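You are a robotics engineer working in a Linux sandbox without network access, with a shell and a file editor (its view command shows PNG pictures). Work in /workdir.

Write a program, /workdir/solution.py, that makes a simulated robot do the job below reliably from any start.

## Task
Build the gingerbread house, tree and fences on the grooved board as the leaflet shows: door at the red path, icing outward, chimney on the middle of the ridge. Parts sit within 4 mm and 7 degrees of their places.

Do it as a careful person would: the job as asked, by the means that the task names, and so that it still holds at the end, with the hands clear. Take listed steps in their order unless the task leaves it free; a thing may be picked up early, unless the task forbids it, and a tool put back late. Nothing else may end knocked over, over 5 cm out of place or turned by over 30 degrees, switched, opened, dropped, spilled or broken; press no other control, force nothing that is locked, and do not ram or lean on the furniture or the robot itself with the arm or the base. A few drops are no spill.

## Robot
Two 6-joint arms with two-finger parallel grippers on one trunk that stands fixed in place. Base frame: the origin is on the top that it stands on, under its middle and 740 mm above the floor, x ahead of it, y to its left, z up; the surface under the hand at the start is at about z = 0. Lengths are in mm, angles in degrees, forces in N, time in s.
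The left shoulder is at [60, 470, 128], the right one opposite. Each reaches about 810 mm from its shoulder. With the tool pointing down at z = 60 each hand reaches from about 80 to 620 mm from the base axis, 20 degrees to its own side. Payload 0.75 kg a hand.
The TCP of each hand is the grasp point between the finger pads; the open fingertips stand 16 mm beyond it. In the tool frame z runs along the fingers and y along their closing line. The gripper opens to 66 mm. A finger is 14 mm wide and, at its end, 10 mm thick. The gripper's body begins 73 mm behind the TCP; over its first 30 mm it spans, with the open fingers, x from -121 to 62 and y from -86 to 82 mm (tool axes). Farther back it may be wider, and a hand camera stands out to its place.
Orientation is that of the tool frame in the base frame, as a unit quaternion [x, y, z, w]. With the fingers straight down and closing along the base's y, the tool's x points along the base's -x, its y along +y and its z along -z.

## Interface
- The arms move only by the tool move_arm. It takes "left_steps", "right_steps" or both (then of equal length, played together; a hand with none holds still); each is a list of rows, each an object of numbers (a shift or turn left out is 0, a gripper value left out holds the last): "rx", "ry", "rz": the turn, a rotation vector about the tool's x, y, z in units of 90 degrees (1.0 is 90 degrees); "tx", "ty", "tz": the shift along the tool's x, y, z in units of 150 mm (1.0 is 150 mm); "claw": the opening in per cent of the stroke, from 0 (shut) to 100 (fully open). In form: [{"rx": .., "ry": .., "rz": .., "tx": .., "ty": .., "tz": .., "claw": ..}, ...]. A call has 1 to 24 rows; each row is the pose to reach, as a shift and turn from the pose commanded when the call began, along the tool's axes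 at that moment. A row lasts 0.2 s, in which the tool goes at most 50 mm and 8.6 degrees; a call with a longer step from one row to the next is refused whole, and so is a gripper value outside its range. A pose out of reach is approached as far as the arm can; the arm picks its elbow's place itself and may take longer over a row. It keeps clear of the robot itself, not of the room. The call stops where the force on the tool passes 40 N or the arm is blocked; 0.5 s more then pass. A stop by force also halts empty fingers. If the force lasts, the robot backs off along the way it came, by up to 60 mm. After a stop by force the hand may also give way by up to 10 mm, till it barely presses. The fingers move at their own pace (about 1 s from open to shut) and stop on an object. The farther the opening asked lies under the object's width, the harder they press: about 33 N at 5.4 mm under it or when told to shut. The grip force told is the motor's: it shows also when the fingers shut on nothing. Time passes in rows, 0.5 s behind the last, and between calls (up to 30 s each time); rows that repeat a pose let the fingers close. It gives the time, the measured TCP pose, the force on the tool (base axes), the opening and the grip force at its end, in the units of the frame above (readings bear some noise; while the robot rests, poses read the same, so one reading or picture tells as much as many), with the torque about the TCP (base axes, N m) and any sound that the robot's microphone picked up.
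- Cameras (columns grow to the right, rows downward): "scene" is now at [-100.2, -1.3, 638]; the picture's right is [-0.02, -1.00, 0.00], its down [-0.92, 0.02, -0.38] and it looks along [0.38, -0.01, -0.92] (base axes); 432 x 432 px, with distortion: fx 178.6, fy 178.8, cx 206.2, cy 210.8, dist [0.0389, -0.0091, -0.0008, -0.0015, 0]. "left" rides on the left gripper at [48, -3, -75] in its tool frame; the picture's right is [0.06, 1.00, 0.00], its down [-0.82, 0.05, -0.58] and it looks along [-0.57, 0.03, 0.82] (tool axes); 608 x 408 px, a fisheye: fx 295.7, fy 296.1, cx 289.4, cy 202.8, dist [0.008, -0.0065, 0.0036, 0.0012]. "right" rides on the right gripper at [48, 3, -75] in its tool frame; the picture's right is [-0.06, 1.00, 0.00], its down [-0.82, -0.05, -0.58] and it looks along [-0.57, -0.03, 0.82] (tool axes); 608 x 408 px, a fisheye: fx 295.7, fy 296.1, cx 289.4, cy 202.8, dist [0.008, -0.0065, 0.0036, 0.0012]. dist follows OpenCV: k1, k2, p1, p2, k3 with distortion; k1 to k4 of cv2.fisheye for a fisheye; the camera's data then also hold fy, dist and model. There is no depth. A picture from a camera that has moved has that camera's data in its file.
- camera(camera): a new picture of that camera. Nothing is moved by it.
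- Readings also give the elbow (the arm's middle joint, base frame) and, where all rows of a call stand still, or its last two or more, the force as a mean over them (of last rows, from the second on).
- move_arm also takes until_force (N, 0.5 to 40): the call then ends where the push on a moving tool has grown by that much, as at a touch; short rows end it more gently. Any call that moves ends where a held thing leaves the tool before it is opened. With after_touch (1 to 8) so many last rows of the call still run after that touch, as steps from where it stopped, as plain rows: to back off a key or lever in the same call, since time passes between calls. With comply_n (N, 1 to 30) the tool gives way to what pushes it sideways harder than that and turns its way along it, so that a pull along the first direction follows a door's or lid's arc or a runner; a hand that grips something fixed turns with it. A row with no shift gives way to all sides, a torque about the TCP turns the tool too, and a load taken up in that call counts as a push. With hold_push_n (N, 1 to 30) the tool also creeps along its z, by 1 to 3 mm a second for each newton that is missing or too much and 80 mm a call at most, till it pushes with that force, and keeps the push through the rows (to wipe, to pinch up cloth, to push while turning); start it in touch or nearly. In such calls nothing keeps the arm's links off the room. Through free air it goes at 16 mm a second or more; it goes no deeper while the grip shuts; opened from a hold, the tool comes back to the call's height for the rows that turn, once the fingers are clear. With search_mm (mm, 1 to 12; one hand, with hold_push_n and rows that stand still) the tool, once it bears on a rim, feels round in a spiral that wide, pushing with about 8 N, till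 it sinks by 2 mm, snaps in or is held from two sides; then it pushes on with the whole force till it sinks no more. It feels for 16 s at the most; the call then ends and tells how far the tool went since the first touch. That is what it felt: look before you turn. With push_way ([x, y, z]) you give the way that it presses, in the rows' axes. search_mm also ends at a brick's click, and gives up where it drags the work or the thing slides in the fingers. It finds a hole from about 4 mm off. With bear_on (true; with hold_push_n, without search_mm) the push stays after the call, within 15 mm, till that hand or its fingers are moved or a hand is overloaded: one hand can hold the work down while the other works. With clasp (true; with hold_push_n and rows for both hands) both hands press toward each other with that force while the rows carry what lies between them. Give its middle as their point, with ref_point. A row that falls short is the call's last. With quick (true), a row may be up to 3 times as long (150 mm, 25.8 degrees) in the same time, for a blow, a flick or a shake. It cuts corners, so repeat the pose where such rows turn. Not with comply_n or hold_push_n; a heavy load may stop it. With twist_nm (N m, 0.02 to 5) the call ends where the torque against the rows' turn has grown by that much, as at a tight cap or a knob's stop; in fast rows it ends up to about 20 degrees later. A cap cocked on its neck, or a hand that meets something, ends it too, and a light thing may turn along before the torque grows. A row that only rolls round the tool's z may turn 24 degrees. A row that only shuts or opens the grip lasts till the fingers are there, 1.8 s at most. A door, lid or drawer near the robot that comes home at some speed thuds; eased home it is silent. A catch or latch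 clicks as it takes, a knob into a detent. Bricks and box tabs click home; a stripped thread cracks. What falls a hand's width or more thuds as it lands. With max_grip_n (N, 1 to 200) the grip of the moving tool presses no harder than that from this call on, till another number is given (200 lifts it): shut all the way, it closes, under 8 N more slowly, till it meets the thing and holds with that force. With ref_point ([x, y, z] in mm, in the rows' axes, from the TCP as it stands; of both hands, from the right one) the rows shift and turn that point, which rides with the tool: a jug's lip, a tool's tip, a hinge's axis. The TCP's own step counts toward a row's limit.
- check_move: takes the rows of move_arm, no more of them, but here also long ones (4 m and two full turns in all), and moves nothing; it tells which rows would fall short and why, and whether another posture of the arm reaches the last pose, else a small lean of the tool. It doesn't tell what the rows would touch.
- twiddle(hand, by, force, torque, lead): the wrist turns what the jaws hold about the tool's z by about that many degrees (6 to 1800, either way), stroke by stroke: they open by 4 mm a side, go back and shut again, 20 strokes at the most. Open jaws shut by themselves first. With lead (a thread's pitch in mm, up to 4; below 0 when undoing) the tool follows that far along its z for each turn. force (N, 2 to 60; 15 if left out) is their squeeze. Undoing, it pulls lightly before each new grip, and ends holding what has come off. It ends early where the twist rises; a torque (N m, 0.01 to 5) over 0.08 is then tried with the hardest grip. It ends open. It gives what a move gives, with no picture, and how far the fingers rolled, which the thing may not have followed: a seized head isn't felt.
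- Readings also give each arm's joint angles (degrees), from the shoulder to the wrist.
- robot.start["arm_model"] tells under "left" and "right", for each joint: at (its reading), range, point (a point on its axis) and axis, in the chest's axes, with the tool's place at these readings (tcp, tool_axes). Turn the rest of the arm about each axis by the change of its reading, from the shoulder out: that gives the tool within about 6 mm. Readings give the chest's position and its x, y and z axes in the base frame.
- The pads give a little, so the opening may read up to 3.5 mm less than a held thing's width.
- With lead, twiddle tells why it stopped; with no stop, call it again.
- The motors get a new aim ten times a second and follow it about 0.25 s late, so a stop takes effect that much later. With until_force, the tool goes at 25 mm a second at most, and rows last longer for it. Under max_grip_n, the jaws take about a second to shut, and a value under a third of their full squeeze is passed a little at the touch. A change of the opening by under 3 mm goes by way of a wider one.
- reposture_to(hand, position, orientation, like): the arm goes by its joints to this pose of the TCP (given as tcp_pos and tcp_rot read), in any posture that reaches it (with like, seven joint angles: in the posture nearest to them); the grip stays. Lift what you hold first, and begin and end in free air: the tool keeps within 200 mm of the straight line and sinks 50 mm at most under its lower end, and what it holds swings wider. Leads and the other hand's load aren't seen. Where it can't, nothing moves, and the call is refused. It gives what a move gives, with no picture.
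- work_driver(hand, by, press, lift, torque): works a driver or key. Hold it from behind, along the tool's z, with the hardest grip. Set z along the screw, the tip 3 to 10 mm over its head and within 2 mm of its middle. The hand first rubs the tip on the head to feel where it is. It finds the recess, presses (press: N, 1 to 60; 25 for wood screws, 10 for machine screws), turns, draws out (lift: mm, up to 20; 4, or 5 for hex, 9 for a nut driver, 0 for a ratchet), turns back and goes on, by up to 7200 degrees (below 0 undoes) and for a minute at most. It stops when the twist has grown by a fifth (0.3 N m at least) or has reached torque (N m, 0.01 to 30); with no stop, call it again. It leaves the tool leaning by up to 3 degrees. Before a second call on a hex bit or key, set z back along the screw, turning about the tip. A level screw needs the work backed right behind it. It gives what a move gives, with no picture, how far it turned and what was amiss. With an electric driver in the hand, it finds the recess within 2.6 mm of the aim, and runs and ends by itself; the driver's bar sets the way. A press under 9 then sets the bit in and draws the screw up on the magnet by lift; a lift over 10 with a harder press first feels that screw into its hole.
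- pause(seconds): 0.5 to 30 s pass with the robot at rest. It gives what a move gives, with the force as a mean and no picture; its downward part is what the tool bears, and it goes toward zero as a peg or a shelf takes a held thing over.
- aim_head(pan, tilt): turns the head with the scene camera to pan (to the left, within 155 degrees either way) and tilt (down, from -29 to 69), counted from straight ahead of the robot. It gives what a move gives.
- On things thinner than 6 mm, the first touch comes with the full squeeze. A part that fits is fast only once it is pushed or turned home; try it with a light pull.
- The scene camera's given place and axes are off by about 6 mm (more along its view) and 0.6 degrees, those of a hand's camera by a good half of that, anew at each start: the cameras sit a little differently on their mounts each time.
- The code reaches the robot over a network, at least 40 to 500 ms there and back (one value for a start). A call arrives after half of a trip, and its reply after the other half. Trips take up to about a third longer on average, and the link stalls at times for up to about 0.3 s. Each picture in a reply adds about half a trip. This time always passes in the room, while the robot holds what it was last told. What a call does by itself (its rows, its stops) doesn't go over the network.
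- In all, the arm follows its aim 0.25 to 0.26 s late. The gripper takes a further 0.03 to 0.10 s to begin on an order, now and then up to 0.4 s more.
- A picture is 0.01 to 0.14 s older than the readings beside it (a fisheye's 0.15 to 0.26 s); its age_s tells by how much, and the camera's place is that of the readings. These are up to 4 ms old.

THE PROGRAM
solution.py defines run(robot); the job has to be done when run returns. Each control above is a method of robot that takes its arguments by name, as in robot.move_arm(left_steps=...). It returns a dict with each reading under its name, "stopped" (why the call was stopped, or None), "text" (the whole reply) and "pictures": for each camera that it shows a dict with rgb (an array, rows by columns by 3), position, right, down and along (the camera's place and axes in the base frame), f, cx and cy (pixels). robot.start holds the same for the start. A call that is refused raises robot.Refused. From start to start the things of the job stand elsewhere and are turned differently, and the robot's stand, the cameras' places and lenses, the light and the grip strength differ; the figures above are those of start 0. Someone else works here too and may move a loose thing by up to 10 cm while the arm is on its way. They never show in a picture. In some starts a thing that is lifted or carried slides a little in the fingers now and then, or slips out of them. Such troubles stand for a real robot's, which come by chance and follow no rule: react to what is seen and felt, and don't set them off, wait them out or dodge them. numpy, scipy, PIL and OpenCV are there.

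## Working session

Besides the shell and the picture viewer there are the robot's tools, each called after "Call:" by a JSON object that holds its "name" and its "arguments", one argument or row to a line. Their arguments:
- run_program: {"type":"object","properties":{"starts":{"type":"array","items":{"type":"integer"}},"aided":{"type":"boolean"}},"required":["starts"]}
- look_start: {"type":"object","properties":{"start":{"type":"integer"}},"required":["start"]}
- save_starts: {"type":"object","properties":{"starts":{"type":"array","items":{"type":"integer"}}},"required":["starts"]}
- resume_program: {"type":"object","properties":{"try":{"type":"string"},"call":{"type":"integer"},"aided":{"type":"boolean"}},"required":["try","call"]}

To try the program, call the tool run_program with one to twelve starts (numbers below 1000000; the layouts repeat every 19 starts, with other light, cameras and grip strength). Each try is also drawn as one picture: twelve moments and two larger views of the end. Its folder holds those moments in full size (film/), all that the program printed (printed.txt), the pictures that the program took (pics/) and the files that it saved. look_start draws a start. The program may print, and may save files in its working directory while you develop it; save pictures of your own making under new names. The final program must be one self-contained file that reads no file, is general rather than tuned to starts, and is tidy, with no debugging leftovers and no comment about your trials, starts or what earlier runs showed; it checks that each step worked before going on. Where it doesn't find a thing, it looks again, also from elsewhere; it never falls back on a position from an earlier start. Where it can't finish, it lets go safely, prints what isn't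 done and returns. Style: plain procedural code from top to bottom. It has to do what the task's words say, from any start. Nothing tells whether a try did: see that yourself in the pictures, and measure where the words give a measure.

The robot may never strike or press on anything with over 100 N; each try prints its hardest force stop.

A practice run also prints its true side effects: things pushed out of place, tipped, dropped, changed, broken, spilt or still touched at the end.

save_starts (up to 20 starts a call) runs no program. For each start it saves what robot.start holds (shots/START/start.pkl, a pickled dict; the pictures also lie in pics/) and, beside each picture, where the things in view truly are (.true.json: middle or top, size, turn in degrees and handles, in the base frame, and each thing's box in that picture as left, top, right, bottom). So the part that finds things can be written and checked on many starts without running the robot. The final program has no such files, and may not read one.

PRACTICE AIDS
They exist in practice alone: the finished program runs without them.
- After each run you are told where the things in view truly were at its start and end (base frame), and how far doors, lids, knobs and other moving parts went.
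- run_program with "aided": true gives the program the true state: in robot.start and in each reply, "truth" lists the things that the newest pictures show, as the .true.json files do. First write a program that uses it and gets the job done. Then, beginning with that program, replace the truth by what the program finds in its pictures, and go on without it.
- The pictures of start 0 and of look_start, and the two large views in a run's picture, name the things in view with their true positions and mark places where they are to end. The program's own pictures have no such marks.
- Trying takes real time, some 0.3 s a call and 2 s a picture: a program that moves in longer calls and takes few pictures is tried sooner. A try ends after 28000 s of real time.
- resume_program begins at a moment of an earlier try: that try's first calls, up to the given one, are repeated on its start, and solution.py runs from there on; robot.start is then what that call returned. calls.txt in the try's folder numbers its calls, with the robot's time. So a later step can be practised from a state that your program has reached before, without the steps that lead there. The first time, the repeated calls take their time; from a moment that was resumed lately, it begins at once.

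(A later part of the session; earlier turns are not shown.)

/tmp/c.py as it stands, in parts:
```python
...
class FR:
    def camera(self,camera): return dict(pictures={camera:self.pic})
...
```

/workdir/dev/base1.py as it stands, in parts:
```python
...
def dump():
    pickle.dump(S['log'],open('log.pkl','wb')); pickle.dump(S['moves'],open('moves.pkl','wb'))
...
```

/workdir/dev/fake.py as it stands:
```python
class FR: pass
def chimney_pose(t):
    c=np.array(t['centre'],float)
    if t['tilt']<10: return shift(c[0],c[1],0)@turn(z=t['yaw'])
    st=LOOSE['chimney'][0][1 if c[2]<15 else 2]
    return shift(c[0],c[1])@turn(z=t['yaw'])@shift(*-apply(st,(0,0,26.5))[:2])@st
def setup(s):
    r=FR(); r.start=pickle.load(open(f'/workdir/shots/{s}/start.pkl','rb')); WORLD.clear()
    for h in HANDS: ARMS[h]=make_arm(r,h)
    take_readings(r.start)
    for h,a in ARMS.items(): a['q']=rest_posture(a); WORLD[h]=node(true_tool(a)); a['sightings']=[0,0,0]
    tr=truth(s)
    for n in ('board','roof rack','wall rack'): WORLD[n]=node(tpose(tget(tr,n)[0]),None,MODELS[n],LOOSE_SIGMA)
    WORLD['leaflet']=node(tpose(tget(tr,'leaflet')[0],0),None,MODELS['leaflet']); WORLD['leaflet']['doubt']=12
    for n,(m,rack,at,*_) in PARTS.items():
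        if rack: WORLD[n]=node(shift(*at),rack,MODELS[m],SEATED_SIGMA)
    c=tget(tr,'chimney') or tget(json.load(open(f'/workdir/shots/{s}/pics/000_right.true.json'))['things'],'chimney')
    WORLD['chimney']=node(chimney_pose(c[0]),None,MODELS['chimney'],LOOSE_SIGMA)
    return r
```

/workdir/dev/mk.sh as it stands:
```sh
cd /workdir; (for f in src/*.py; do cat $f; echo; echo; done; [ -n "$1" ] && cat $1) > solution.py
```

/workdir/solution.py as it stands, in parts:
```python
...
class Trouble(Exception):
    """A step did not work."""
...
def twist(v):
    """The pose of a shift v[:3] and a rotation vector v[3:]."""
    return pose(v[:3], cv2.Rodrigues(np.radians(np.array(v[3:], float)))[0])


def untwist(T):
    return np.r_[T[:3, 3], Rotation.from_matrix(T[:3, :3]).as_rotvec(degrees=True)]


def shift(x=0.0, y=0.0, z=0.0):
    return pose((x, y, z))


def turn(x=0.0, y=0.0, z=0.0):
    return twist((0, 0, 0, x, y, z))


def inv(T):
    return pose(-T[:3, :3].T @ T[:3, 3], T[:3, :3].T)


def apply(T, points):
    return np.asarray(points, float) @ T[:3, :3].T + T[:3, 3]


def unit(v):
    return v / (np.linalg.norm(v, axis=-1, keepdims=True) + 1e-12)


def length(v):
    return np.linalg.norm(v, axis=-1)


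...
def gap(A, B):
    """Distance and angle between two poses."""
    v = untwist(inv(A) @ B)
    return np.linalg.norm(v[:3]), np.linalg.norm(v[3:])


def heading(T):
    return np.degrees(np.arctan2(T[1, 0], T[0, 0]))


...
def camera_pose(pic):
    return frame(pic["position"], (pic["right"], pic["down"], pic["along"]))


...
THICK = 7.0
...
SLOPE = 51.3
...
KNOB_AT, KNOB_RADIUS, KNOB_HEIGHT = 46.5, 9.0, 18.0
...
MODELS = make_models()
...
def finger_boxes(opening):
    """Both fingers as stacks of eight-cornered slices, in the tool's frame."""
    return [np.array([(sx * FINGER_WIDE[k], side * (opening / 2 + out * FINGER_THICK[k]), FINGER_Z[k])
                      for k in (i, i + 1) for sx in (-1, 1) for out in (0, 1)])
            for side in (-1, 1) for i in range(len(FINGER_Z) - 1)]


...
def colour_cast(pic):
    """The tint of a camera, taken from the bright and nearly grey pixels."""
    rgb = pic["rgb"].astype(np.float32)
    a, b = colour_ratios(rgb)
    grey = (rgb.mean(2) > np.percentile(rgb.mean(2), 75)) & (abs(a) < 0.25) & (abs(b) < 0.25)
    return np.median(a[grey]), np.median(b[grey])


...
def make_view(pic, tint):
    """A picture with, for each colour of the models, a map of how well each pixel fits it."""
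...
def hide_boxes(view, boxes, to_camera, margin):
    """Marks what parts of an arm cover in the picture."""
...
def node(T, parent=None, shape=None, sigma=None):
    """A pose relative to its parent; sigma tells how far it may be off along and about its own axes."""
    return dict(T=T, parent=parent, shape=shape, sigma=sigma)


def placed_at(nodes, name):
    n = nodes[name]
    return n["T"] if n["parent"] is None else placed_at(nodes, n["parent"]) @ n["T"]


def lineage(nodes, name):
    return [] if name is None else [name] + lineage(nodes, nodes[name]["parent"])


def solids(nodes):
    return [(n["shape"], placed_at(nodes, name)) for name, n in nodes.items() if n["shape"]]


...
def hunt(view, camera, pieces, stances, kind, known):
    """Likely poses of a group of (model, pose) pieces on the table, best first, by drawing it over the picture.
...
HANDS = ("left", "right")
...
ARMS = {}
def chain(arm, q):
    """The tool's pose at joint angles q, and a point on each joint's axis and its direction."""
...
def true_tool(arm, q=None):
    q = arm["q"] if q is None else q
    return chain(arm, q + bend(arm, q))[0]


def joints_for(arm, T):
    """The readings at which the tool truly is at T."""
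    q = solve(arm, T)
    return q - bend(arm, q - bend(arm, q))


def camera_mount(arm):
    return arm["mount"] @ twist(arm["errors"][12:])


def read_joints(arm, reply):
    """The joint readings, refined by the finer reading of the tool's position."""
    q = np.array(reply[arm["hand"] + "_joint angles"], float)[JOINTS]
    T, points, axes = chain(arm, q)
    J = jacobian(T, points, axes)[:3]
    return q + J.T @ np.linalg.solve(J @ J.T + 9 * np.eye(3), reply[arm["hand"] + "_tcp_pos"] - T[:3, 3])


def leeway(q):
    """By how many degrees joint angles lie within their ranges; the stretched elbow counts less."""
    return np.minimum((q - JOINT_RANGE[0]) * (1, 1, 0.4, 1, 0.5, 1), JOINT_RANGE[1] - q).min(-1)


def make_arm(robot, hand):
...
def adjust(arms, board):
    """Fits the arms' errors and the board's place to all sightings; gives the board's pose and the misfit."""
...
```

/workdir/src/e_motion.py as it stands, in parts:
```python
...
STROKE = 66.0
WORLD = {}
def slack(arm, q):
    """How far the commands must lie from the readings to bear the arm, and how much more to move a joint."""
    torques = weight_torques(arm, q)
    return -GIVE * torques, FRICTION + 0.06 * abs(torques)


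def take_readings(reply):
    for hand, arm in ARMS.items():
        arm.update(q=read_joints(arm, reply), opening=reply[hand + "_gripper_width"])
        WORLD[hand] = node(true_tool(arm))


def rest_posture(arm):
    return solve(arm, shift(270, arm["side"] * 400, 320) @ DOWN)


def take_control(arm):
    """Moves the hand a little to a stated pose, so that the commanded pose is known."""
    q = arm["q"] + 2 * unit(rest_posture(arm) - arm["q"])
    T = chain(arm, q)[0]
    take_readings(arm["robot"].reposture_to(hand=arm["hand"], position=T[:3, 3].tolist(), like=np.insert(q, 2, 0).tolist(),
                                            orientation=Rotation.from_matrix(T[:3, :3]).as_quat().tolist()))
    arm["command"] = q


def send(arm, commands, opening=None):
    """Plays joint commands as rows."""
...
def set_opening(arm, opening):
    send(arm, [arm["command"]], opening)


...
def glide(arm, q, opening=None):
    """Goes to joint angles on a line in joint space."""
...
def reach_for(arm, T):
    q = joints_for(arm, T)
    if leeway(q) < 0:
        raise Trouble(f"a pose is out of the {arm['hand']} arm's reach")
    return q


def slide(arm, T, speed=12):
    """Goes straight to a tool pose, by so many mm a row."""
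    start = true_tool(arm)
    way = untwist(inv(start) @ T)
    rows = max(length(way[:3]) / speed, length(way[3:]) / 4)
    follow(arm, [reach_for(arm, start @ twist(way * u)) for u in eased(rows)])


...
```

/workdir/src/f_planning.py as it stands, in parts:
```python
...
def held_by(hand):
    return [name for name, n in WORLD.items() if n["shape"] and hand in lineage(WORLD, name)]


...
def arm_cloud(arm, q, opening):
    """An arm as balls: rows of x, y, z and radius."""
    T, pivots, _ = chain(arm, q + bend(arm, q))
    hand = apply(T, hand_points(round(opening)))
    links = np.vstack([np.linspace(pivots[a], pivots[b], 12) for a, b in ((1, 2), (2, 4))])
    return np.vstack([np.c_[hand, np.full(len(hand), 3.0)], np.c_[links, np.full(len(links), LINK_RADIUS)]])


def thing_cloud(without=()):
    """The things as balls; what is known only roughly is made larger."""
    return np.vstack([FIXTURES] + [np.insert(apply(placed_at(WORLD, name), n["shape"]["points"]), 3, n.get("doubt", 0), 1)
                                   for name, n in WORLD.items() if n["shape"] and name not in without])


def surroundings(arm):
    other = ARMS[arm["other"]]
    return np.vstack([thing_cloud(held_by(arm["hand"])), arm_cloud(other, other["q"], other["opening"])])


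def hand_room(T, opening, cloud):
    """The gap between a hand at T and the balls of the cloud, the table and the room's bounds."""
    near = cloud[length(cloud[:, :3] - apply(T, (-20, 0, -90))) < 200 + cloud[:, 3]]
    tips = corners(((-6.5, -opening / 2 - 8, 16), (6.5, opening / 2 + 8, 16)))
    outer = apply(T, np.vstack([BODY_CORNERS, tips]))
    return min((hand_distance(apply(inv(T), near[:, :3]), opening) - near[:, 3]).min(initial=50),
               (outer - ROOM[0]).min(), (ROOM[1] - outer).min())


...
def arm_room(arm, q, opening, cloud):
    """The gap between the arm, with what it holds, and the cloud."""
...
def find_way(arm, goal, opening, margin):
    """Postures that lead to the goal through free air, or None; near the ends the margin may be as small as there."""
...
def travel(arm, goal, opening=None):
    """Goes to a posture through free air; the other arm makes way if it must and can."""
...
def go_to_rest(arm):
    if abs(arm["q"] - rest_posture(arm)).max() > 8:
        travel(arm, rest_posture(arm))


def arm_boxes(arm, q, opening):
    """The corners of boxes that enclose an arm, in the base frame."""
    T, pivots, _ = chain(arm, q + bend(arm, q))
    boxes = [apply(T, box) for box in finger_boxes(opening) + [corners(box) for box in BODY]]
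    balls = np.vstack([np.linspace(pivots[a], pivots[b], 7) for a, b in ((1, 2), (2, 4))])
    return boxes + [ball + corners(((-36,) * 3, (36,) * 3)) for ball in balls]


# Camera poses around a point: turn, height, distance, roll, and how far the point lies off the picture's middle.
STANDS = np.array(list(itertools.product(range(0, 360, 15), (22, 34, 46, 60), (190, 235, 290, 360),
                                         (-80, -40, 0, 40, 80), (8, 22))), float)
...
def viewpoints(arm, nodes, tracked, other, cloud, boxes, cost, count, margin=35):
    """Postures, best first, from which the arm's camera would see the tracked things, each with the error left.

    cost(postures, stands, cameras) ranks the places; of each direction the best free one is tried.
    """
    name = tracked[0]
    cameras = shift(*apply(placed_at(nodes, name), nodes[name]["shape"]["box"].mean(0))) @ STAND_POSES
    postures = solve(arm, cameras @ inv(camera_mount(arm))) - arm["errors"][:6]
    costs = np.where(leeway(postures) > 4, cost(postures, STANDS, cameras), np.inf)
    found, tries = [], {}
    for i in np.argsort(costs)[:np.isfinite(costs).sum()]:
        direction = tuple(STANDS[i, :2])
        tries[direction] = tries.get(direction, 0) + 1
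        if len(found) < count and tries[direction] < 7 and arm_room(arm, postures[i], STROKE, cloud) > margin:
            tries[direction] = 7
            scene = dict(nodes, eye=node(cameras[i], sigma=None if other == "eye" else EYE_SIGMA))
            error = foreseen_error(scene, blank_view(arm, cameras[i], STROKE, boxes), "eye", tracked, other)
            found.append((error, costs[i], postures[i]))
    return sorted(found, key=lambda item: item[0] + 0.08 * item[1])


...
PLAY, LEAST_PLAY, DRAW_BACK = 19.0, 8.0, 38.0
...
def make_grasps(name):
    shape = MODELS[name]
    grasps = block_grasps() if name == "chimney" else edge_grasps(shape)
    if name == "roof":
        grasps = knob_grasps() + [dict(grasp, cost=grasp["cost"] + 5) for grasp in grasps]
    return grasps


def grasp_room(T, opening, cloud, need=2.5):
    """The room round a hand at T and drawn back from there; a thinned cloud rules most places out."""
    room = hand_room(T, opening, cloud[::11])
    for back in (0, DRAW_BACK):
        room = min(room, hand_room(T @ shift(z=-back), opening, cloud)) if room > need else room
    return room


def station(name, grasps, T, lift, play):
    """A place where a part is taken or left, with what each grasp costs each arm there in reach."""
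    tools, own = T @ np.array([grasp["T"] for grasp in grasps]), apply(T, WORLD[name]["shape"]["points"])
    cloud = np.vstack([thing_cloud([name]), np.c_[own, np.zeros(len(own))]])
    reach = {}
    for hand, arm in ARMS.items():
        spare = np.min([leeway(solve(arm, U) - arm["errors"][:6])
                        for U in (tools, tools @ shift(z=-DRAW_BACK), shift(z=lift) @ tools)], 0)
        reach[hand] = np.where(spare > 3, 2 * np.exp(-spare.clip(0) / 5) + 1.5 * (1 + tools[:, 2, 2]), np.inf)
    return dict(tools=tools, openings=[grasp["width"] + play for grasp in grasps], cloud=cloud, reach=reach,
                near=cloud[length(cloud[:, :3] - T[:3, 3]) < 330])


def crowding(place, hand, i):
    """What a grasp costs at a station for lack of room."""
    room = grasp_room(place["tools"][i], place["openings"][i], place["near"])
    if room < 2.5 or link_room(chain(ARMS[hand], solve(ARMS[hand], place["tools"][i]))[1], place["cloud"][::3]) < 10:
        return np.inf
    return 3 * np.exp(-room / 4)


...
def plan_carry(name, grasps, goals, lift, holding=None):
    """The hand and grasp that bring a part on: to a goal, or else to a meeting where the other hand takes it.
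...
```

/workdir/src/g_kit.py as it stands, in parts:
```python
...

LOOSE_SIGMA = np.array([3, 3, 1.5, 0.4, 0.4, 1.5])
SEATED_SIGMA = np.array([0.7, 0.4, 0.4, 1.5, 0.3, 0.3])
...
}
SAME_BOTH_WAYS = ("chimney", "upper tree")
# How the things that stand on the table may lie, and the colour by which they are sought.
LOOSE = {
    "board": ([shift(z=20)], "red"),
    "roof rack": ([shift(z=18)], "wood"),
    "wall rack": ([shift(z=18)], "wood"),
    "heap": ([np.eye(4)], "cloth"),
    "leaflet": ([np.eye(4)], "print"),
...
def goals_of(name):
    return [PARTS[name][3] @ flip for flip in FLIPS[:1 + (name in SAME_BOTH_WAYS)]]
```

View /tmp/m.png

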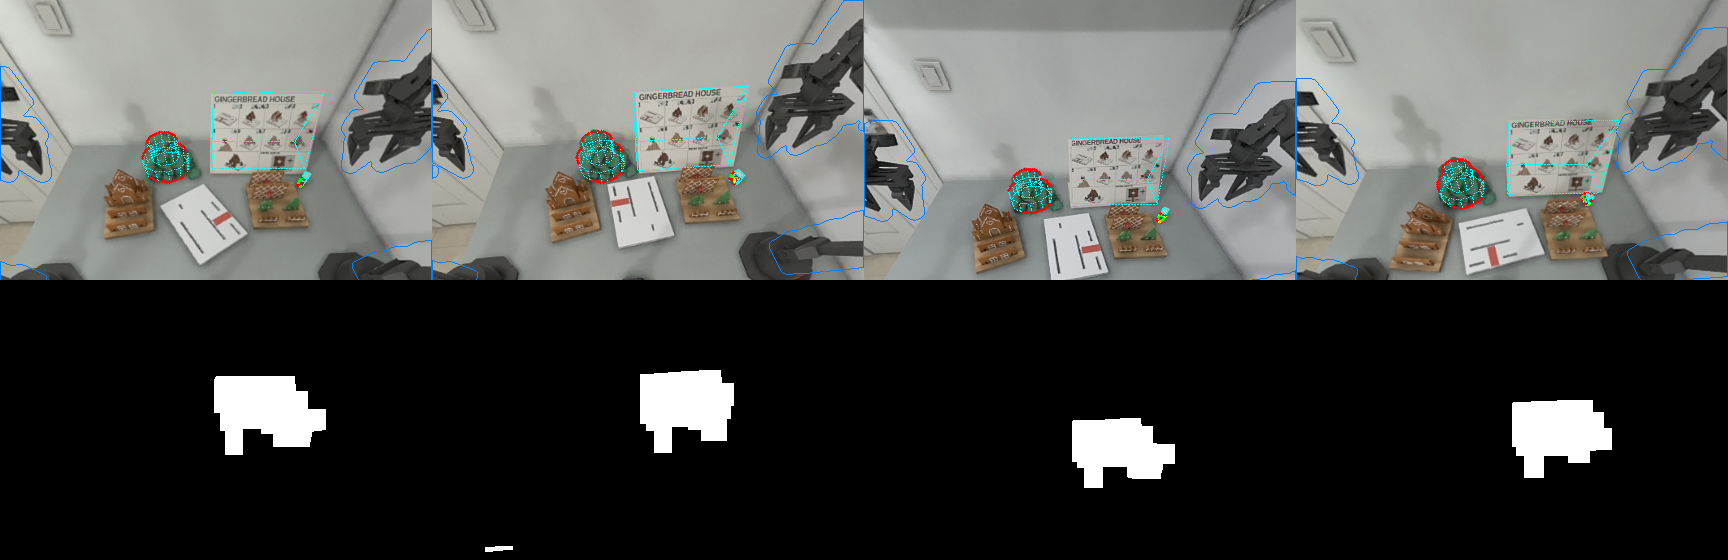

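```bash
cd /workdir && cat > src/h_looking.py <<'EOF'
# ---------------------------------------------------------------- looking

SCENE = {}
NOWHERE = shift(z=-5000)
SIGHTINGS = 6


def family(name):
    """A thing and all that stands on it."""
    return [other for other, n in WORLD.items() if n["shape"] and name in lineage(WORLD, other)]


def set_down(name, T, sigma=LOOSE_SIGMA):
    """The nodes that make a thing stand loose at T."""
    spot = shift(*T[:2, 3])
    return {name + " spot": node(spot, sigma=sigma), name: node(inv(spot) @ T, name + " spot", WORLD[name]["shape"])}


def take_view(source):
    """A new picture of the scene's camera or a hand's, in which the arms are masked out."""
    own = ARMS.get(source)
    view = make_view(SCENE["robot"].camera(camera=source)["pictures"][source], (own or SCENE)["tint"])
    if own:
        WORLD[source + " eye"] = node(camera_mount(own), source)
    for arm in ARMS.values():
        if arm is own:
            hide_boxes(view, finger_boxes(arm["opening"]), inv(camera_mount(arm)), 7)
        else:
            hide_boxes(view, arm_boxes(arm, arm["q"], arm["opening"]), inv(placed_at(WORLD, source + " eye")), 5)
    return {source + " eye": view}


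def likely_places(name, views):
    """Where a loose thing may stand, going by the colours in one picture; best first."""
    (eye, view), members = *views.items(), family(name)
    pieces = [(WORLD[m]["shape"], inv(placed_at(WORLD, name)) @ placed_at(WORLD, m)) for m in members]
    known = solids({**WORLD, **{m: dict(WORLD[m], shape=None) for m in members}})
    return [T for gain, T in hunt(view, placed_at(WORLD, eye), pieces, *LOOSE[name], known) if gain > 0.03]


def survey(names):
    """Finds things roughly in a picture of the scene's camera; gives those that it does not show."""
    views, missing = take_view("scene"), []
    for name in names:
        places = likely_places(name, views)
        WORLD.update(set_down(name, places[0] if places else NOWHERE))
        WORLD[name]["doubt"] = 12
        missing += [] if places else [name]
    return missing


def agrees(nodes, tracked):
    """Whether the pictures bear a fit out: most edges were found, and of each thing that should show."""
    shown, matched = (np.array([nodes[name][key] for name in tracked]) for key in ("shown", "matched"))
    return matched.sum() > max(0.55 * shown.sum(), 25) and (matched >= 0.4 * shown - 10).all()


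def best_fit(views, tracked, guesses, reaches=(8, 4, 2, 1.5)):
    """Fits from the present poses and, if that fails, from each guess at some of them."""
    for name, n in WORLD.items():
        if name.endswith(" spot"):
            n["T"] = shift(*n["T"][:2, 3], round(n["T"][2, 3], -3)) @ turn(z=heading(n["T"]))
        n["T"] = n.get("home", n["T"])
    fits = []
    for guess in itertools.chain([{}], guesses):
        fits.append(fit({**WORLD, **guess}, views, tracked, reaches))
        if agrees(fits[-1], tracked):
            return fits[-1]
    raise Trouble(f"the pictures don't show the {tracked[0]} where it should be")


def jiggled(name, steps):
    """Guesses at a node's pose, each off by one of the steps either way."""
    return [{name: dict(WORLD[name], T=WORLD[name]["T"] @ twist(sign * np.array(step)))}
            for step in steps for sign in (1, -1)]


def observe(arms, tracked):
    """Fits things to new pictures of the hands' cameras. The first hand's pose is taken as it is read."""
    first = arms[0]
    WORLD[first["hand"]], WORLD[first["other"]]["sigma"] = node(true_tool(first)), HAND_SIGMA
    views = {eye: view for arm in arms for eye, view in take_view(arm["hand"]).items()}
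    links = {link for name in tracked for link in lineage(WORLD, name)}
    guesses = [guess for link in sorted(links) if link == "grip" or link.endswith(" spot")
               for guess in jiggled(link, SLIDES if link == "grip" else SHOVES)]
    WORLD.update(best_fit(views, tracked, guesses))


def move_to_view(arm, choices):
    """Goes to the first viewpoint that there is a way to."""
    for _, _, q in choices[:4]:
        if find_way(arm, q, STROKE, 15):
            return travel(arm, q, STROKE)
    raise Trouble(f"the {arm['hand']} hand finds no place to look from")


def aim_camera(arm, name, cost, margin=35):
    other = ARMS[arm["other"]]
    move_to_view(arm, viewpoints(arm, WORLD, [name], "eye", surroundings(arm),
                                 arm_boxes(other, other["q"], other["opening"]), cost, 8, margin))


def refind(arm, name, sigma):
    """Fits a loose thing to a new picture of a hand's camera, searching all of the picture if need be."""
    views = take_view(arm["hand"])

    def guesses():
        yield from (set_down(name, T, sigma) for T in likely_places(name, views)[:5])

    WORLD[arm["hand"]], WORLD[name + " spot"]["sigma"] = node(true_tool(arm)), sigma
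    nodes = best_fit(views, family(name), guesses(), (14, 8, 4, 2, 1.5))
    nodes[name + " spot"]["sigma"], nodes[name]["doubt"] = LOOSE_SIGMA, 0
    return nodes


def sight_board(arm):
    """Looks at the board from a new posture and corrects both arms' errors by it."""
    seen = np.array([q for q, _, _ in arm["sightings"]] or [arm["q"] + 1000])

    def cost(postures, stands, cameras):
        novelty = length((postures[:, None] - seen) * (1, 1, 1, 0.7, 1, 0.4)).min(1).clip(None, 150)
        return np.where((stands[:, 1] > 40) & (stands[:, 2] > 200), -novelty / 8 - stands[:, 1] / 12, np.inf)

    aim_camera(arm, "board", cost, 55)
    nodes = refind(arm, "board", 5 * LOOSE_SIGMA * (1, 1, 2, 2.5, 2.5, 1))
    board, spot = placed_at(nodes, "board"), nodes["board spot"]
    to_board = np.kron(np.eye(2), nodes["board"]["T"][:3, :3].T)
    doubt = np.linalg.inv(spot["information"] + 1e-3 * np.eye(6)) + np.diag([0.4] * 3 + [0.1] * 3) ** 2
    arm["sightings"].append((arm["q"], inv(placed_at(nodes, arm["hand"] + " eye")) @ board @ shift(z=-20),
                             np.linalg.cholesky(np.linalg.inv(to_board @ doubt @ to_board.T)).T))
    foot, misfit = adjust(list(ARMS.values()), shift(*board[:2, 3]) @ turn(z=heading(board)))
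    WORLD.update(set_down("board", foot @ shift(z=20)), **{hand: node(true_tool(a)) for hand, a in ARMS.items()})
    if misfit > 2.5:
        for a in ARMS.values():
            a.update(sightings=[], errors=np.zeros(18))
        raise Trouble("the board was moved while it was being measured")


def calibrate():
    """Learns from views of the board how far the arms and the scene's camera are off their readings."""
    for arm in ARMS.values():
        while len(arm["sightings"]) < SIGHTINGS:
            sight_board(arm)
        go_to_rest(arm)
    nodes = {**WORLD, "board spot": dict(WORLD["board spot"], sigma=None),
             "scene eye": dict(WORLD["scene eye"], sigma=3 * HAND_SIGMA)}
    nodes = fit(nodes, take_view("scene"), ["board"], (6, 4, 2, 1.5))
    if agrees(nodes, ["board"]):
        WORLD["scene eye"] = node(nodes["scene eye"]["T"])


def free_arm_near(name):
    place = placed_at(WORLD, name)[:3, 3]
    return min(ARMS.values(), key=lambda arm: length(arm["shoulder"] - place) + 1000 * len(held_by(arm["hand"])))


def look_closely(name):
    arm = free_arm_near(name)
    aim_camera(arm, name, lambda postures, stands, cameras: abs(postures - arm["q"]).max(1) / 20 + abs(stands[:, 1] - 60) / 5)
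    WORLD.update(refind(arm, name, 2 * LOOSE_SIGMA))
EOF
cat > src/i_job.py <<'EOF'
# ---------------------------------------------------------------- handling the parts

FINGERTIPS = np.array([(0, 0, 16.0), (0, 0, 0)])


def holder():
    return ARMS[WORLD["grip"]["parent"]] if "grip" in WORLD else None


def in_hand(name):
    return WORLD["grip"]["T"] @ WORLD[name]["T"]


def seat(name, parent, T):
    WORLD[name] = dict(node(T, parent, WORLD[name]["shape"], SEATED_SIGMA), home=T)


def stand_off(arm, T, opening):
    """A posture a hand's width short of a tool pose, from which to look before going on."""
    inward, cloud = unit((arm["shoulder"] - T[:3, 3]) * (1, 1, 0)), surroundings(arm)
    for rise, pull in ((80, 0), (80, 40), (60, 80), (45, 0), (45, 50), (30, 100), (20, 0), (20, 40)):
        q = joints_for(arm, shift(*inward * pull + (0, 0, rise)) @ T)
        if leeway(q) > 2 and arm_room(arm, q, opening, cloud) > 20:
            return q
    return reach_for(arm, T)


def retreat(arm):
    """Leaves a tight spot: upward with a part, else back along the fingers."""
    for _ in range(5):
        T = true_tool(arm)
        T = shift(z=22) @ T if arm is holder() else T @ shift(z=-22)
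        if arm_room(arm, arm["q"], arm["opening"], surroundings(arm)) > 14 or leeway(joints_for(arm, T)) < 0:
            break
        slide(arm, T)


def let_go(arm, width):
    """Opens the fingers as wide as there is room for, and draws them back."""
    T, cloud = true_tool(arm), surroundings(arm)
    play = next((p for p in (PLAY, 13) if grasp_room(T, width + p, cloud) > 3), LEAST_PLAY)
    send(arm, [arm["q"] + slack(arm, arm["q"])[0]])
    set_opening(arm, width + play)
    slide(arm, T @ shift(z=-DRAW_BACK), 8)


def grip(arm, name, grasp):
    """Lines the hand up with a part by its own camera and shuts it there."""
    opening, tracked = grasp["width"] + PLAY, [name]
    tracked += [other for other in family(lineage(WORLD, name)[-1]) if other != name]

    def tool(back):
        return placed_at(WORLD, name) @ grasp["T"] @ shift(z=-back)

    if not holder():
        travel(arm, stand_off(arm, tool(DRAW_BACK), STROKE), opening)
        observe([arm], tracked)
    travel(arm, reach_for(arm, tool(DRAW_BACK)), opening)
    observe([arm], tracked)
    settle(arm, tool(DRAW_BACK), FINGERTIPS, 2.5)
    slide(arm, tool(0), 10)
    if settle(arm, tool(0), FINGERTIPS, 1.3) > 4:
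        raise Trouble(f"the fingers can't get at the {name}")
    off = untwist(inv(true_tool(arm)) @ tool(0))
    set_opening(arm, 0)
    if not -5 < arm["opening"] - grasp["width"] < 2.5:
        set_opening(arm, opening)
        raise Trouble(f"the fingers missed the {name}")
    sigma = KNOB_SIGMA if grasp["width"] == 2 * KNOB_RADIUS else GRIP_SIGMA
    return {"grip": dict(node(twist(off * (sigma > 1.5)), arm["hand"], None, sigma), width=grasp["width"],
                         opening=arm["opening"]),
            name: node(inv(grasp["T"]), "grip", WORLD[name]["shape"])}


def pick(arm, name, grasp):
    lift = PARTS[name][4][0] if WORLD[name]["parent"] == "board" else 30
    WORLD.update(grip(arm, name, grasp))
    slide(arm, shift(z=lift) @ true_tool(arm), 8)


def facing_cost(arm, T):
    """Ranks viewpoints that are near, quickly reached and face a plate at T."""
    def cost(postures, stands, cameras):
        facing = abs(unit(cameras[:, :3, 3] - T[:3, 3]) @ T[:3, 1])
        return 10 * (1 - facing) + stands[:, 2] / 50 + abs(postures - arm["q"]).max(1) / 40
    return cost


def hand_over(giver, name, grasp, place):
    taker, width = ARMS[giver["other"]], WORLD["grip"]["width"]
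    travel(giver, reach_for(giver, place @ inv(in_hand(name))))
    move_to_view(taker, viewpoints(taker, WORLD, [name], giver["hand"], surroundings(taker),
                                   arm_boxes(giver, giver["q"], width), facing_cost(taker, place), 8))
    observe([giver, taker], [name])
    WORLD.update(grip(taker, name, grasp))
    let_go(giver, width)


def aim_of(name, goal):
    """Where a part belongs, going by where the parts that it rests on really stand."""
    T, middle = placed_at(WORLD, "board") @ goal, WORLD[name]["shape"]["box"].mean(0)
    drifts = [apply(placed_at(WORLD, other) @ inv(WORLD[other]["goal"]) @ goal, middle) - apply(T, middle)
              for other in PARTS[name][5]]
    return shift(*np.mean(drifts or [np.zeros(3)], 0)) @ T


def watch_place(arm, name, goal):
    """Brings the other hand's camera to where it sees the part go in."""
    other, stages, width = ARMS[arm["other"]], PARTS[name][4], WORLD["grip"]["width"]
    tools = [shift(z=height) @ aim_of(name, goal) @ inv(in_hand(name)) for height in (0, stages[-1], stages[0])]
    postures = [joints_for(arm, T) for T in tools + [tools[0] @ shift(z=-DRAW_BACK)]]
    points = np.vstack([apply(T @ in_hand(name), WORLD[name]["shape"]["points"]) for T in tools])
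    cloud = np.vstack([surroundings(other), np.insert(points, 3, 0, 1), *(arm_cloud(arm, q, width) for q in postures)])
    nodes = {**WORLD, arm["hand"]: node(tools[1])}
    move_to_view(other, viewpoints(other, nodes, [name, *family("board")], "board", cloud,
                                   arm_boxes(arm, postures[1], width), facing_cost(other, aim_of(name, goal)), 14))


def misplacement(name, goal):
    """By how many mm a part's middle and by how many degrees it is off its place."""
    middle = shift(*WORLD[name]["shape"]["box"].mean(0))
    return gap(placed_at(WORLD, "board") @ goal @ middle, placed_at(WORLD, name) @ middle)


def lower(arm, T, height, depth):
    """Lowers the tool from a height above T to a depth below it, in short steps, till it is held up."""
    for level in np.linspace(height, -depth, 2 + int((height + depth) / 8))[1:]:
        slide(arm, shift(z=level) @ T, 4)
        if true_tool(arm)[2, 3] - T[2, 3] > level + 7:
            break


def place(arm, name, goal):
    """Lines a held part up over its place, lowers it and lets go once it is seen to be home."""
    arms, tracked, (stages, _, bias, press) = [arm, ARMS[arm["other"]]], [name, *family("board")], PARTS[name][4:]

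    def tool(height, share=1.0):
        return shift(z=height) @ aim_of(name, goal) @ shift(*share * np.array(bias)) @ inv(in_hand(name))

    def foot():
        (x0, _, z0), (x1, _, _) = WORLD[name]["shape"]["box"]
        return apply(in_hand(name), [(0.7 * x0, 0, z0), (0.7 * x1, 0, z0)])

    travel(arm, stand_off(arm, tool(stages[0]), arm["opening"]))
    watch_place(arm, name, goal)
    observe(arms, tracked)
    travel(arm, reach_for(arm, tool(stages[0])))
    observe(arms, tracked)
    for attempt in range(4):
        for height, below in zip(stages, stages[1:] + (None,)):
            for _ in range(3):
                before = tool(height)
                settle(arm, before, foot(), 1.0 if height < stages[0] else 2.5)
                if height < stages[0]:
                    observe(arms, tracked)
                if length(apply(tool(height), foot()) - apply(before, foot())).max() < 2.5:
                    break
            settle(arm, tool(height), foot(), 0.8 if height < stages[0] else 2.5)
        lower(arm, tool(0, 0.3), stages[-1], press)
        observe(arms, tracked)
        distance, angle = misplacement(name, goal)
        if distance < 2.5 and angle < 4:
            break
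        slide(arm, shift(z=stages[0] - (true_tool(arm)[2, 3] - tool(0)[2, 3])) @ true_tool(arm), 8)
        observe(arms, tracked)
    else:
        raise Trouble(f"the {name} does not go into its place")
    T, width = inv(placed_at(WORLD, "board")) @ placed_at(WORLD, name), WORLD.pop("grip")["width"]
    WORLD[name] = node(T, "board", WORLD[name]["shape"], SETTLING_SIGMA)
    let_go(arm, width)
    observe(arms[::-1], tracked)
    seat(name, "board", WORLD[name]["T"])
    WORLD[name]["goal"] = goal


def is_home(name):
    if "goal" not in WORLD[name]:
        return False
    distance, angle = misplacement(name, WORLD[name]["goal"])
    return distance < 3 and angle < 5


def carry_on(name, grasps):
    """Takes the next step that brings a part to its place."""
    arm, goals = holder(), goals_of(name)
    if not arm and WORLD[lineage(WORLD, name)[-2]].get("doubt"):
        look_closely(lineage(WORLD, name)[-2])
    holding = arm and (arm["hand"], dict(T=inv(in_hand(name)), width=WORLD["grip"]["width"], cost=0, least=0.5))
    plan = plan_carry(name, grasps, [placed_at(WORLD, "board") @ goal for goal in goals], PARTS[name][4][0], holding)
    if not arm:
        pick(ARMS[plan["hand"]], name, plan["grasp"])
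    elif "goal" in plan:
        place(arm, name, goals[plan["goal"]])
    else:
        hand_over(arm, name, plan["taken"], plan["meeting"])


def set_up(robot):
    SCENE.update(robot=robot, tint=colour_cast(robot.start["pictures"]["scene"]))
    WORLD["scene eye"] = node(camera_pose(robot.start["pictures"]["scene"]))
    for name in LOOSE:
        WORLD[name] = node(NOWHERE, None, MODELS[name])
    for name, (kind, rack, at, *_) in PARTS.items():
        if rack:
            WORLD[name] = node(NOWHERE, None, MODELS[kind])
            seat(name, rack, shift(*at))
    for hand in HANDS:
        ARMS[hand] = make_arm(robot, hand)
    take_readings(robot.start, HANDS)
    for arm in ARMS.values():
        take_control(arm)
        glide(arm, rest_posture(arm))


def run(robot):
    set_up(robot)
    survey(LOOSE)
    calibrate()
    survey(list(LOOSE)[1:])
    grasps = {kind: make_grasps(kind) for kind, *_ in PARTS.values()}
    for name, (kind, *_) in PARTS.items():
        if name == "chimney":
            go_to_rest(ARMS["right"])
            survey([name])
        for _ in range(8):
            if not is_home(name):
                carry_on(name, grasps[kind])
    for arm in ARMS.values():
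        go_to_rest(arm)
EOF
python3 - <<'EOF'
s=open('/workdir/src/g_kit.py').read()
i=s.index('LOOSE_SIGMA ='); j=s.index('SAME_BOTH_WAYS')
s=s[:i]+'''# How far a pose may be off what is believed, along and about its own axes.
LOOSE_SIGMA = np.array([3, 3, 1.5, 0.4, 0.4, 1.5])
SEATED_SIGMA = np.array([0.8, 0.4, 0.4, 1.2, 0.3, 0.3])
SETTLING_SIGMA = np.array([1.5, 1.5, 1.5, 2, 1.5, 1.5])
GRIP_SIGMA = np.array([3, 0.6, 3, 1, 4, 0.7])
KNOB_SIGMA = np.array([2, 1, 2, 3, 4, 3])
HAND_SIGMA = np.array([2, 2, 2, 0.4, 0.4, 0.4])
# Where to start a fit anew if a part may have slid in the fingers, or a thing been shoved.
SLIDES = ((0, 0, 0, 0, 10, 0), (0, 0, 9, 0, 0, 0), (9, 0, 0, 0, 0, 0), (0, 0, 0, 0, 22, 0))
SHOVES = ((11, 0, 0, 0, 0, 0), (0, 11, 0, 0, 0, 0))
HOUSE = shift(-40, 25, -14)
ROOF = shift(0, -60.4, 63.5) @ turn(x=SLOPE - 90) @ shift(y=-THICK / 2)
GABLES, ROOFS = ("door gable", "window gable"), ("first roof", "second roof")
# How a part goes in: the heights above its place at which it is lined up, the parts that it rests on, how far off
# its place it is aimed (in its own frame), and how far past its place the hand presses.
INTO_GROOVE = ((34, 17), (), (0, 0, 0), 4)
INTO_GABLES = ((96, 73, 47), GABLES, (0, 1.3, 0), 4)
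ONTO_GABLES = ((30, 8), GABLES, (0, 0, 0), 2)
# In the leaflet's order: the model, the rack and the place in it, the place on the board, and how it goes in.
PARTS = {
    "door gable": ("door gable", "wall rack", (0, 28, -12), HOUSE @ shift(y=-45), *INTO_GROOVE),
    "window gable": ("window gable", "wall rack", (0, 84, -12), HOUSE @ turn(z=180) @ shift(y=-45), *INTO_GROOVE),
    "first wall": ("wall", "wall rack", (0, -28, -12), HOUSE @ turn(z=-90) @ shift(0, -42, 14), *INTO_GABLES),
    "second wall": ("wall", "wall rack", (0, -84, -12), HOUSE @ turn(z=90) @ shift(0, -42, 14), *INTO_GABLES),
    "first roof": ("roof", "roof rack", (-28, 26, -12), HOUSE @ turn(z=-90) @ ROOF, *ONTO_GABLES),
    "second roof": ("roof", "roof rack", (-28, 88, -12), HOUSE @ turn(z=90) @ ROOF, *ONTO_GABLES),
    "chimney": ("chimney", None, None, HOUSE @ shift(z=128), (40, 12), ROOFS, (0, 0, 0), 2),
    "lower tree": ("lower tree", "roof rack", (-50, -34, -12), shift(92, 35, -14), *INTO_GROOVE),
    "upper tree": ("upper tree", "roof rack", (50, -34, -8), shift(92, 35) @ turn(z=90), (76, 60, 35), ("lower tree",),
                   (0, 0, 0), 4),
    "first fence": ("fence", "roof rack", (-50, -84, -12), shift(-100, -76, -14), *INTO_GROOVE),
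    "second fence": ("fence", "roof rack", (50, -84, -12), shift(20, -76, -14), *INTO_GROOVE),
}
'''+s[j:]
open('/workdir/src/g_kit.py','w').write(s)

s=open('/workdir/src/e_motion.py').read()
s=s.replace('''def take_readings(reply):
    for hand, arm in ARMS.items():
        arm.update(q=read_joints(arm, reply), opening=reply[hand + "_gripper_width"])
        WORLD[hand] = node(true_tool(arm))
''','''def take_readings(reply, hands):
    for hand in hands:
        ARMS[hand].update(q=read_joints(ARMS[hand], reply), opening=reply[hand + "_gripper_width"])
        WORLD[hand] = node(true_tool(ARMS[hand]))
''')
s=s.replace("""as_quat().tolist()))
""","""as_quat().tolist()), [arm["hand"]])
""")
s=s.replace("take_readings(reply)\n","take_readings(reply, [arm[\"hand\"]])\n")
open('/workdir/src/e_motion.py','w').write(s)

s=open('/workdir/src/f_planning.py').read()
s=s.replace("EYE_SIGMA","HAND_SIGMA").replace("(22, 34, 46, 60), (190","(22, 34, 46, 60, 78, 100), (190")
s=s.replace('''    reach = {}
    for hand''','''    reach, least = {}, np.array([grasp.get("least", 3) for grasp in grasps])
    for hand''').replace("np.where(spare > 3, 2","np.where(spare > least, 2")
s=s.replace("cloud=cloud, reach=reach,\n","cloud=cloud, reach=reach, least=least,\n")
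s=s.replace('''    room = grasp_room(place["tools"][i], place["openings"][i], place["near"])
    if room < 2.5 or link''','''    need = 0.8 * place["least"][i]
    room = grasp_room(place["tools"][i], place["openings"][i], place["near"], need)
    if room < need or link''')
open('/workdir/src/f_planning.py','w').write(s)
EOF
cat > dev/hooks.py <<'EOF'
# ---- development logging (not part of the final program)
import time as _time, pickle as _pickle, os as _os, traceback as _tb
_LOG = open('log.txt', 'w'); _S = dict(t=0.0, n=0, calls=0, truth=None, t0=_time.process_time())
np.set_printoptions(suppress=True, linewidth=200, precision=1)
def _log(*a):
    print('[%d t%.0f c%.0f]' % (_S['calls'], _S['t'], _time.process_time() - _S['t0']), *a, file=_LOG, flush=True)
def _light(nodes):
    return {k: {**{a: b for a, b in n.items() if a != 'shape'}, 'shape': next((m for m, s in MODELS.items() if s is n['shape']), None)} for k, n in nodes.items()}
class _Robot:
    def __init__(s, r): s.r, s.start, s.Refused = r, r.start, r.Refused
    def __getattr__(s, k):
        def call(**kw):
            rep = getattr(s.r, k)(**kw); _S['calls'] += 1; _S['t'] = rep.get('t', _S['t'])
            if k == 'camera': _S.setdefault('pics', []).append(_S['calls'])
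            if rep.get('truth'): _S['truth'] = rep['truth']; _S.setdefault('truths', []).append((_S['calls'], rep['truth']))
            if rep.get('stopped'): _log('STOPPED', rep['stopped'], '|', rep['text'][:300].replace('\n', ' '))
            elif k != 'camera':
                extra = [l for l in rep['text'].split('\n') if any(w in l.lower() for w in ('sound', 'thud', 'short', 'crack', 'click', 'slid', 'slip'))]
                if extra: _log('TEXT', extra)
            return rep
        return call
def _wrap(name, show=None, before=True):
    f = globals()[name]
    def g(*a, **k):
        args = ' '.join(x['hand'] if isinstance(x, dict) and 'side' in x else x for x in a if isinstance(x, str) or isinstance(x, dict) and 'side' in x)
        if before: _log(name, args)
        try: r = f(*a, **k)
        except Trouble as e:
            if not getattr(e, 'logged', 0): _log('TROUBLE in', name, args, ':', e); e.logged = 1
            raise
        if show: _log(' ', name, args, '->', show(r, *a))
        return r
    globals()[name] = g
_best_fit, _fit = best_fit, fit
def fit(*a, **k):
    r = _fit(*a, **k); _S.setdefault('fits', []).append(r); return r
def best_fit(views, tracked, *a, **k):
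    _S['n'] += 1; _S['fits'] = []; r = None
    try:
        r = _best_fit(views, tracked, *a, **k); return r
    finally:
        n = r or _S['fits'][0]
        moved = {k: untwist(inv(WORLD[k]['T']) @ n[k]['T']) for k in n if k in WORLD and (k in ('grip', 'left', 'right') or k.endswith('spot') or k == tracked[0])}
        _log('  fit#%d' % _S['n'], 'OK' if r else 'FAIL', 'x%d' % len(_S['fits']), '+'.join(v[0] for v in views), ' '.join('%s %d/%d' % (''.join(w[:2] for w in k.split()), n[k]['matched'], n[k]['shown']) for k in tracked),
             '|', ' '.join('%s%s' % (k, v) for k, v in moved.items() if abs(v).max() > 0.05))
        _pickle.dump(dict(before=_light(WORLD), after=_light(n), tracked=tracked, truth=_S['truth'], calls=dict(zip(views, _S['pics'][-len(views):])),
                          hidden={k: np.packbits(v['hidden']) for k, v in views.items()}, tints={h: a['tint'] for h, a in ARMS.items()}), open('fit%03d.pkl' % _S['n'], 'wb'))
for _n in ('pick', 'hand_over', 'place', 'look_closely', 'calibrate', 'let_go', 'retreat', 'recover', 'find'):
    if _n in globals(): _wrap(_n)
_wrap('survey', lambda r, names: (r, [(n, placed_at(WORLD, n)[:2, 3], round(heading(placed_at(WORLD, n)))) for n in names]), False)
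_wrap('adjust', lambda r, *a: 'misfit %.2f board %s %.1f' % (r[1], r[0][:2, 3], heading(r[0])), False)
_wrap('misplacement', lambda r, n, g: '%.1f mm %.1f deg %s' % (*r, untwist(inv(placed_at(WORLD, 'board') @ g) @ placed_at(WORLD, n))), False)
_wrap('viewpoints', lambda r, *a: [(round(float(e), 2), round(float(c), 1)) for e, c, q in r[:3]], False)
_wrap('plan_carry', lambda r, *a: '%s cost %.1f %s tcp %s z %s' % (r['hand'], r['cost'], 'goal' if 'goal' in r else 'relay', r['grasp']['T'][:3, 3], r['grasp']['T'][:3, 2]), False)
_settle = settle
def settle(*a):
    c = _S['calls']; r = _settle(*a)
    if _S['calls'] > c: _log('    settle %.1f in %d' % (r, _S['calls'] - c))
    return r
_wrap('lower', lambda r, arm, T, *a: true_tool(arm)[:3, 3] - T[:3, 3], False)
_wrap('set_opening', lambda r, arm, o: '%.1f reads %.1f' % (o, arm['opening']), False)
_carry_on = carry_on
def carry_on(name, *a):
    _pickle.dump(dict(world=_light(WORLD), arms={h: {k: v for k, v in x.items() if k not in ('robot', 'lens')} for h, x in ARMS.items()}, calls=_S['calls']), open('state%04d.pkl' % _S['calls'], 'wb'))
    return _carry_on(name, *a)
_run = run
def run(robot):
    try: _run(_Robot(robot))
    except Exception as e:
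        _log('CRASH', _tb.format_exc()); print('CRASH', repr(e))
        _pickle.dump(dict(world=_light(WORLD), arms={h: {k: v for k, v in x.items() if k not in ('robot', 'lens')} for h, x in ARMS.items()}, calls=_S['calls']), open('state_end.pkl', 'wb'))
    _log('END', {h: a['errors'] for h, a in ARMS.items()}); _pickle.dump(_S.get('truths'), open('truths.pkl', 'wb'))
EOF
sed -i 's/take_readings(r.start)/take_readings(r.start,HANDS)/' dev/fake.py; sh dev/mk.sh dev/hooks.py; python3 -m pyflakes solution.py 2>&1 | head
```

```text
python3.13: No module named pyflakes
```

```bash
cd /workdir && python3 - <<'EOF'
s=open('src/h_looking.py').read()
s=s.replace("shift(*n[\"T\"][:2, 3], round(n[\"T\"][2, 3], -3))","shift(*n[\"T\"][:2, 3])")
s=s.replace('WORLD[name]["doubt"] = 12','WORLD[name + " spot"]["doubt"] = 12')
s=s.replace('''nodes[name + " spot"]["sigma"], nodes[name]["doubt"] = LOOSE_SIGMA, 0''','''nodes[name + " spot"].update(sigma=LOOSE_SIGMA, doubt=0)''')
open('src/h_looking.py','w').write(s)
s=open('src/i_job.py').read()
s=s.replace('WORLD[lineage(WORLD, name)[-2]].get("doubt")','doubt(name)')
open('src/i_job.py','w').write(s)
s=open('src/f_planning.py').read()
s=s.replace('n.get("doubt", 0), 1)','doubt(name), 1)')
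s=s.replace('''def thing_cloud''','''def doubt(name):
    return WORLD[lineage(WORLD, name)[-1]].get("doubt", 0)


def thing_cloud''')
open('src/f_planning.py','w').write(s)
EOF
sh dev/mk.sh dev/hooks.py
```

```text
(no output)
```

Call:
{"name": "run_program", "arguments": {
  "starts": [9],
  "aided": true
}}

```text
start 9: the program ran to its end; ended at 10 s after 5 calls; force stops 0; side effects: none; picture: runs/011_start9/film.png
truly, at the start (base frame, mm): grooved white board middle [232.0, -8.0, 10.0], turned -71.0 degrees; gingerbread gable with the door middle [295.0, 291.0, 76.0], turned -86.0 degrees; gingerbread gable with the window middle [351.0, 294.0, 76.0], turned -86.0 degrees; gingerbread side wall middle [183.0, 283.0, 34.0], turned -86.0 degrees; gingerbread roof panel middle [287.0, -262.0, 53.0], turned -90.0 degrees; gingerbread fence middle [186.0, -240.0, 31.0], turned -90.0 degrees; gingerbread side wall middle [239.0, 287.0, 34.0], turned -86.0 degrees; gingerbread roof panel middle [349.0, -262.0, 53.0], turned -90.0 degrees; gingerbread fence middle [186.0, -340.0, 31.0], turned -90.0 degrees; lower half of the tree middle [236.0, -240.0, 41.0], turned -90.0 degrees; upper half of the tree middle [236.0, -340.0, 53.0], turned -90.0 degrees; gingerbread chimney middle [393.0, -426.0, 27.0], turned 76.0 degrees; wall rack middle [267.0, 289.0, 9.0], turned -86.0 degrees; green staff t-shirt middle [507.0, 143.0, 44.0]; roof rack middle [270.0, -290.0, 9.0], turned -90.0 degrees; gingerbread house leaflet middle [549.0, -302.0, 133.0], turned -92.0 degrees
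truly, at the end (base frame, mm): grooved white board middle [232.0, -8.0, 10.0], turned -71.0 degrees; gingerbread gable with the door middle [295.0, 291.0, 76.0], turned -86.0 degrees; gingerbread gable with the window middle [351.0, 294.0, 76.0], turned -86.0 degrees; gingerbread side wall middle [183.0, 283.0, 34.0], turned -86.0 degrees; gingerbread roof panel middle [287.0, -262.0, 53.0], turned -90.0 degrees; gingerbread fence middle [186.0, -240.0, 31.0], turned -90.0 degrees; gingerbread side wall middle [239.0, 287.0, 34.0], turned -86.0 degrees; gingerbread roof panel middle [349.0, -262.0, 53.0], turned -90.0 degrees; gingerbread fence middle [186.0, -340.0, 31.0], turned -90.0 degrees; lower half of the tree middle [236.0, -240.0, 41.0], turned -90.0 degrees; upper half of the tree middle [236.0, -340.0, 53.0], turned -90.0 degrees; gingerbread chimney middle [393.0, -426.0, 27.0], turned 76.0 degrees; wall rack middle [267.0, 289.0, 9.0], turned -86.0 degrees; roof rack middle [270.0, -290.0, 9.0], turned -90.0 degrees; gingerbread house leaflet middle [549.0, -302.0, 133.0], turned -92.0 degrees; green staff t-shirt middle [507.0, 143.0, 44.0]
CRASH Trouble('the left hand finds no place to look from')
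```

```bash
cd /workdir; cat runs/011*/log.txt | cut -c1-260 | head -120
```

```text
[5 t9 c12]   survey  -> ([], [('board', array([226.5,  -5.4]), -72), ('roof rack', array([ 261.9, -288.7]), -90), ('wall rack', array([261.1, 291.7]), -86), ('heap', array([501.6, 147.6]), 12), ('leaflet', array([ 544.6, -309.4]), -101), ('chimney', array([ 38
[5 t9 c12] calibrate 
[5 t9 c14]   viewpoints left eye -> []
[5 t9 c14] TROUBLE in calibrate  : the left hand finds no place to look from
[5 t9 c14] CRASH Traceback (most recent call last):
  File "solution.py", line 1734, in run
    try: _run(_Robot(robot))
         ~~~~^^^^^^^^^^^^^^^
  File "solution.py", line 1653, in run
    calibrate()
    ~~~~~~~~~^^
  File "solution.py", line 1693, in g
    try: r = f(*a, **k)
             ~^^^^^^^^^
  File "solution.py", line 1416, in calibrate
    sight_board(arm)
    ~~~~~~~~~~~^^^^^
  File "solution.py", line 1397, in sight_board
    aim_camera(arm, "board", cost, 55)
    ~~~~~~~~~~^^^^^^^^^^^^^^^^^^^^^^^^
  File "solution.py", line 1372, in aim_camera
    move_to_view(arm, viewpoints(arm, WORLD, [name], "eye", surroundings(arm),
    ~~~~~~~~~~~~^^^^^^^^^^^^^^^^^^^^^^^^^^^^^^^^^^^^^^^^^^^^^^^^^^^^^^^^^^^^^^
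                                 arm_boxes(other, other["q"], other["opening"]), cost, 8, margin))
                                 ^^^^^^^^^^^^^^^^^^^^^^^^^^^^^^^^^^^^^^^^^^^^^^^^^^^^^^^^^^^^^^^^^
  File "solution.py", line 1367, in move_to_view
    raise Trouble(f"the {arm['hand']} hand finds no place to look from")
<run_path>.Trouble: the left hand finds no place to look from

[5 t9 c14] END {'left': array([0., 0., 0., 0., 0., 0., 0., 0., 0., 0., 0., 0., 0., 0., 0., 0., 0., 0.]), 'right': array([0., 0., 0., 0., 0., 0., 0., 0., 0., 0., 0., 0., 0., 0., 0., 0., 0., 0.])}
```

```bash
cd /workdir && sed -i 's/\.min(initial=50)/.min(initial=65)/' src/f_planning.py && python3 - <<'EOF'
s=open('dev/hooks.py').read()
s=s.replace("(r, [(n, placed_at(WORLD, n)[:2, 3], round(heading(placed_at(WORLD, n)))) for n in names])","str(r) + ' '.join('%s %s %.0f' % (n, placed_at(WORLD, n)[:2, 3].round(), heading(placed_at(WORLD, n))) for n in names)")
s=s.replace("_log('CRASH', _tb.format_exc())","_log('CRASH', repr(e), ' < '.join('%s:%d' % (f.name, f.lineno) for f in _tb.extract_tb(e.__traceback__)[::-1] if f.name != 'g'))")
s=s.replace("_log('END', {h: a['errors'] for h, a in ARMS.items()})","_log('END', *(a['errors'][:6] for h, a in ARMS.items()))")
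open('dev/hooks.py','w').write(s)
EOF
sh dev/mk.sh dev/hooks.py
```

```text
(no output)
```

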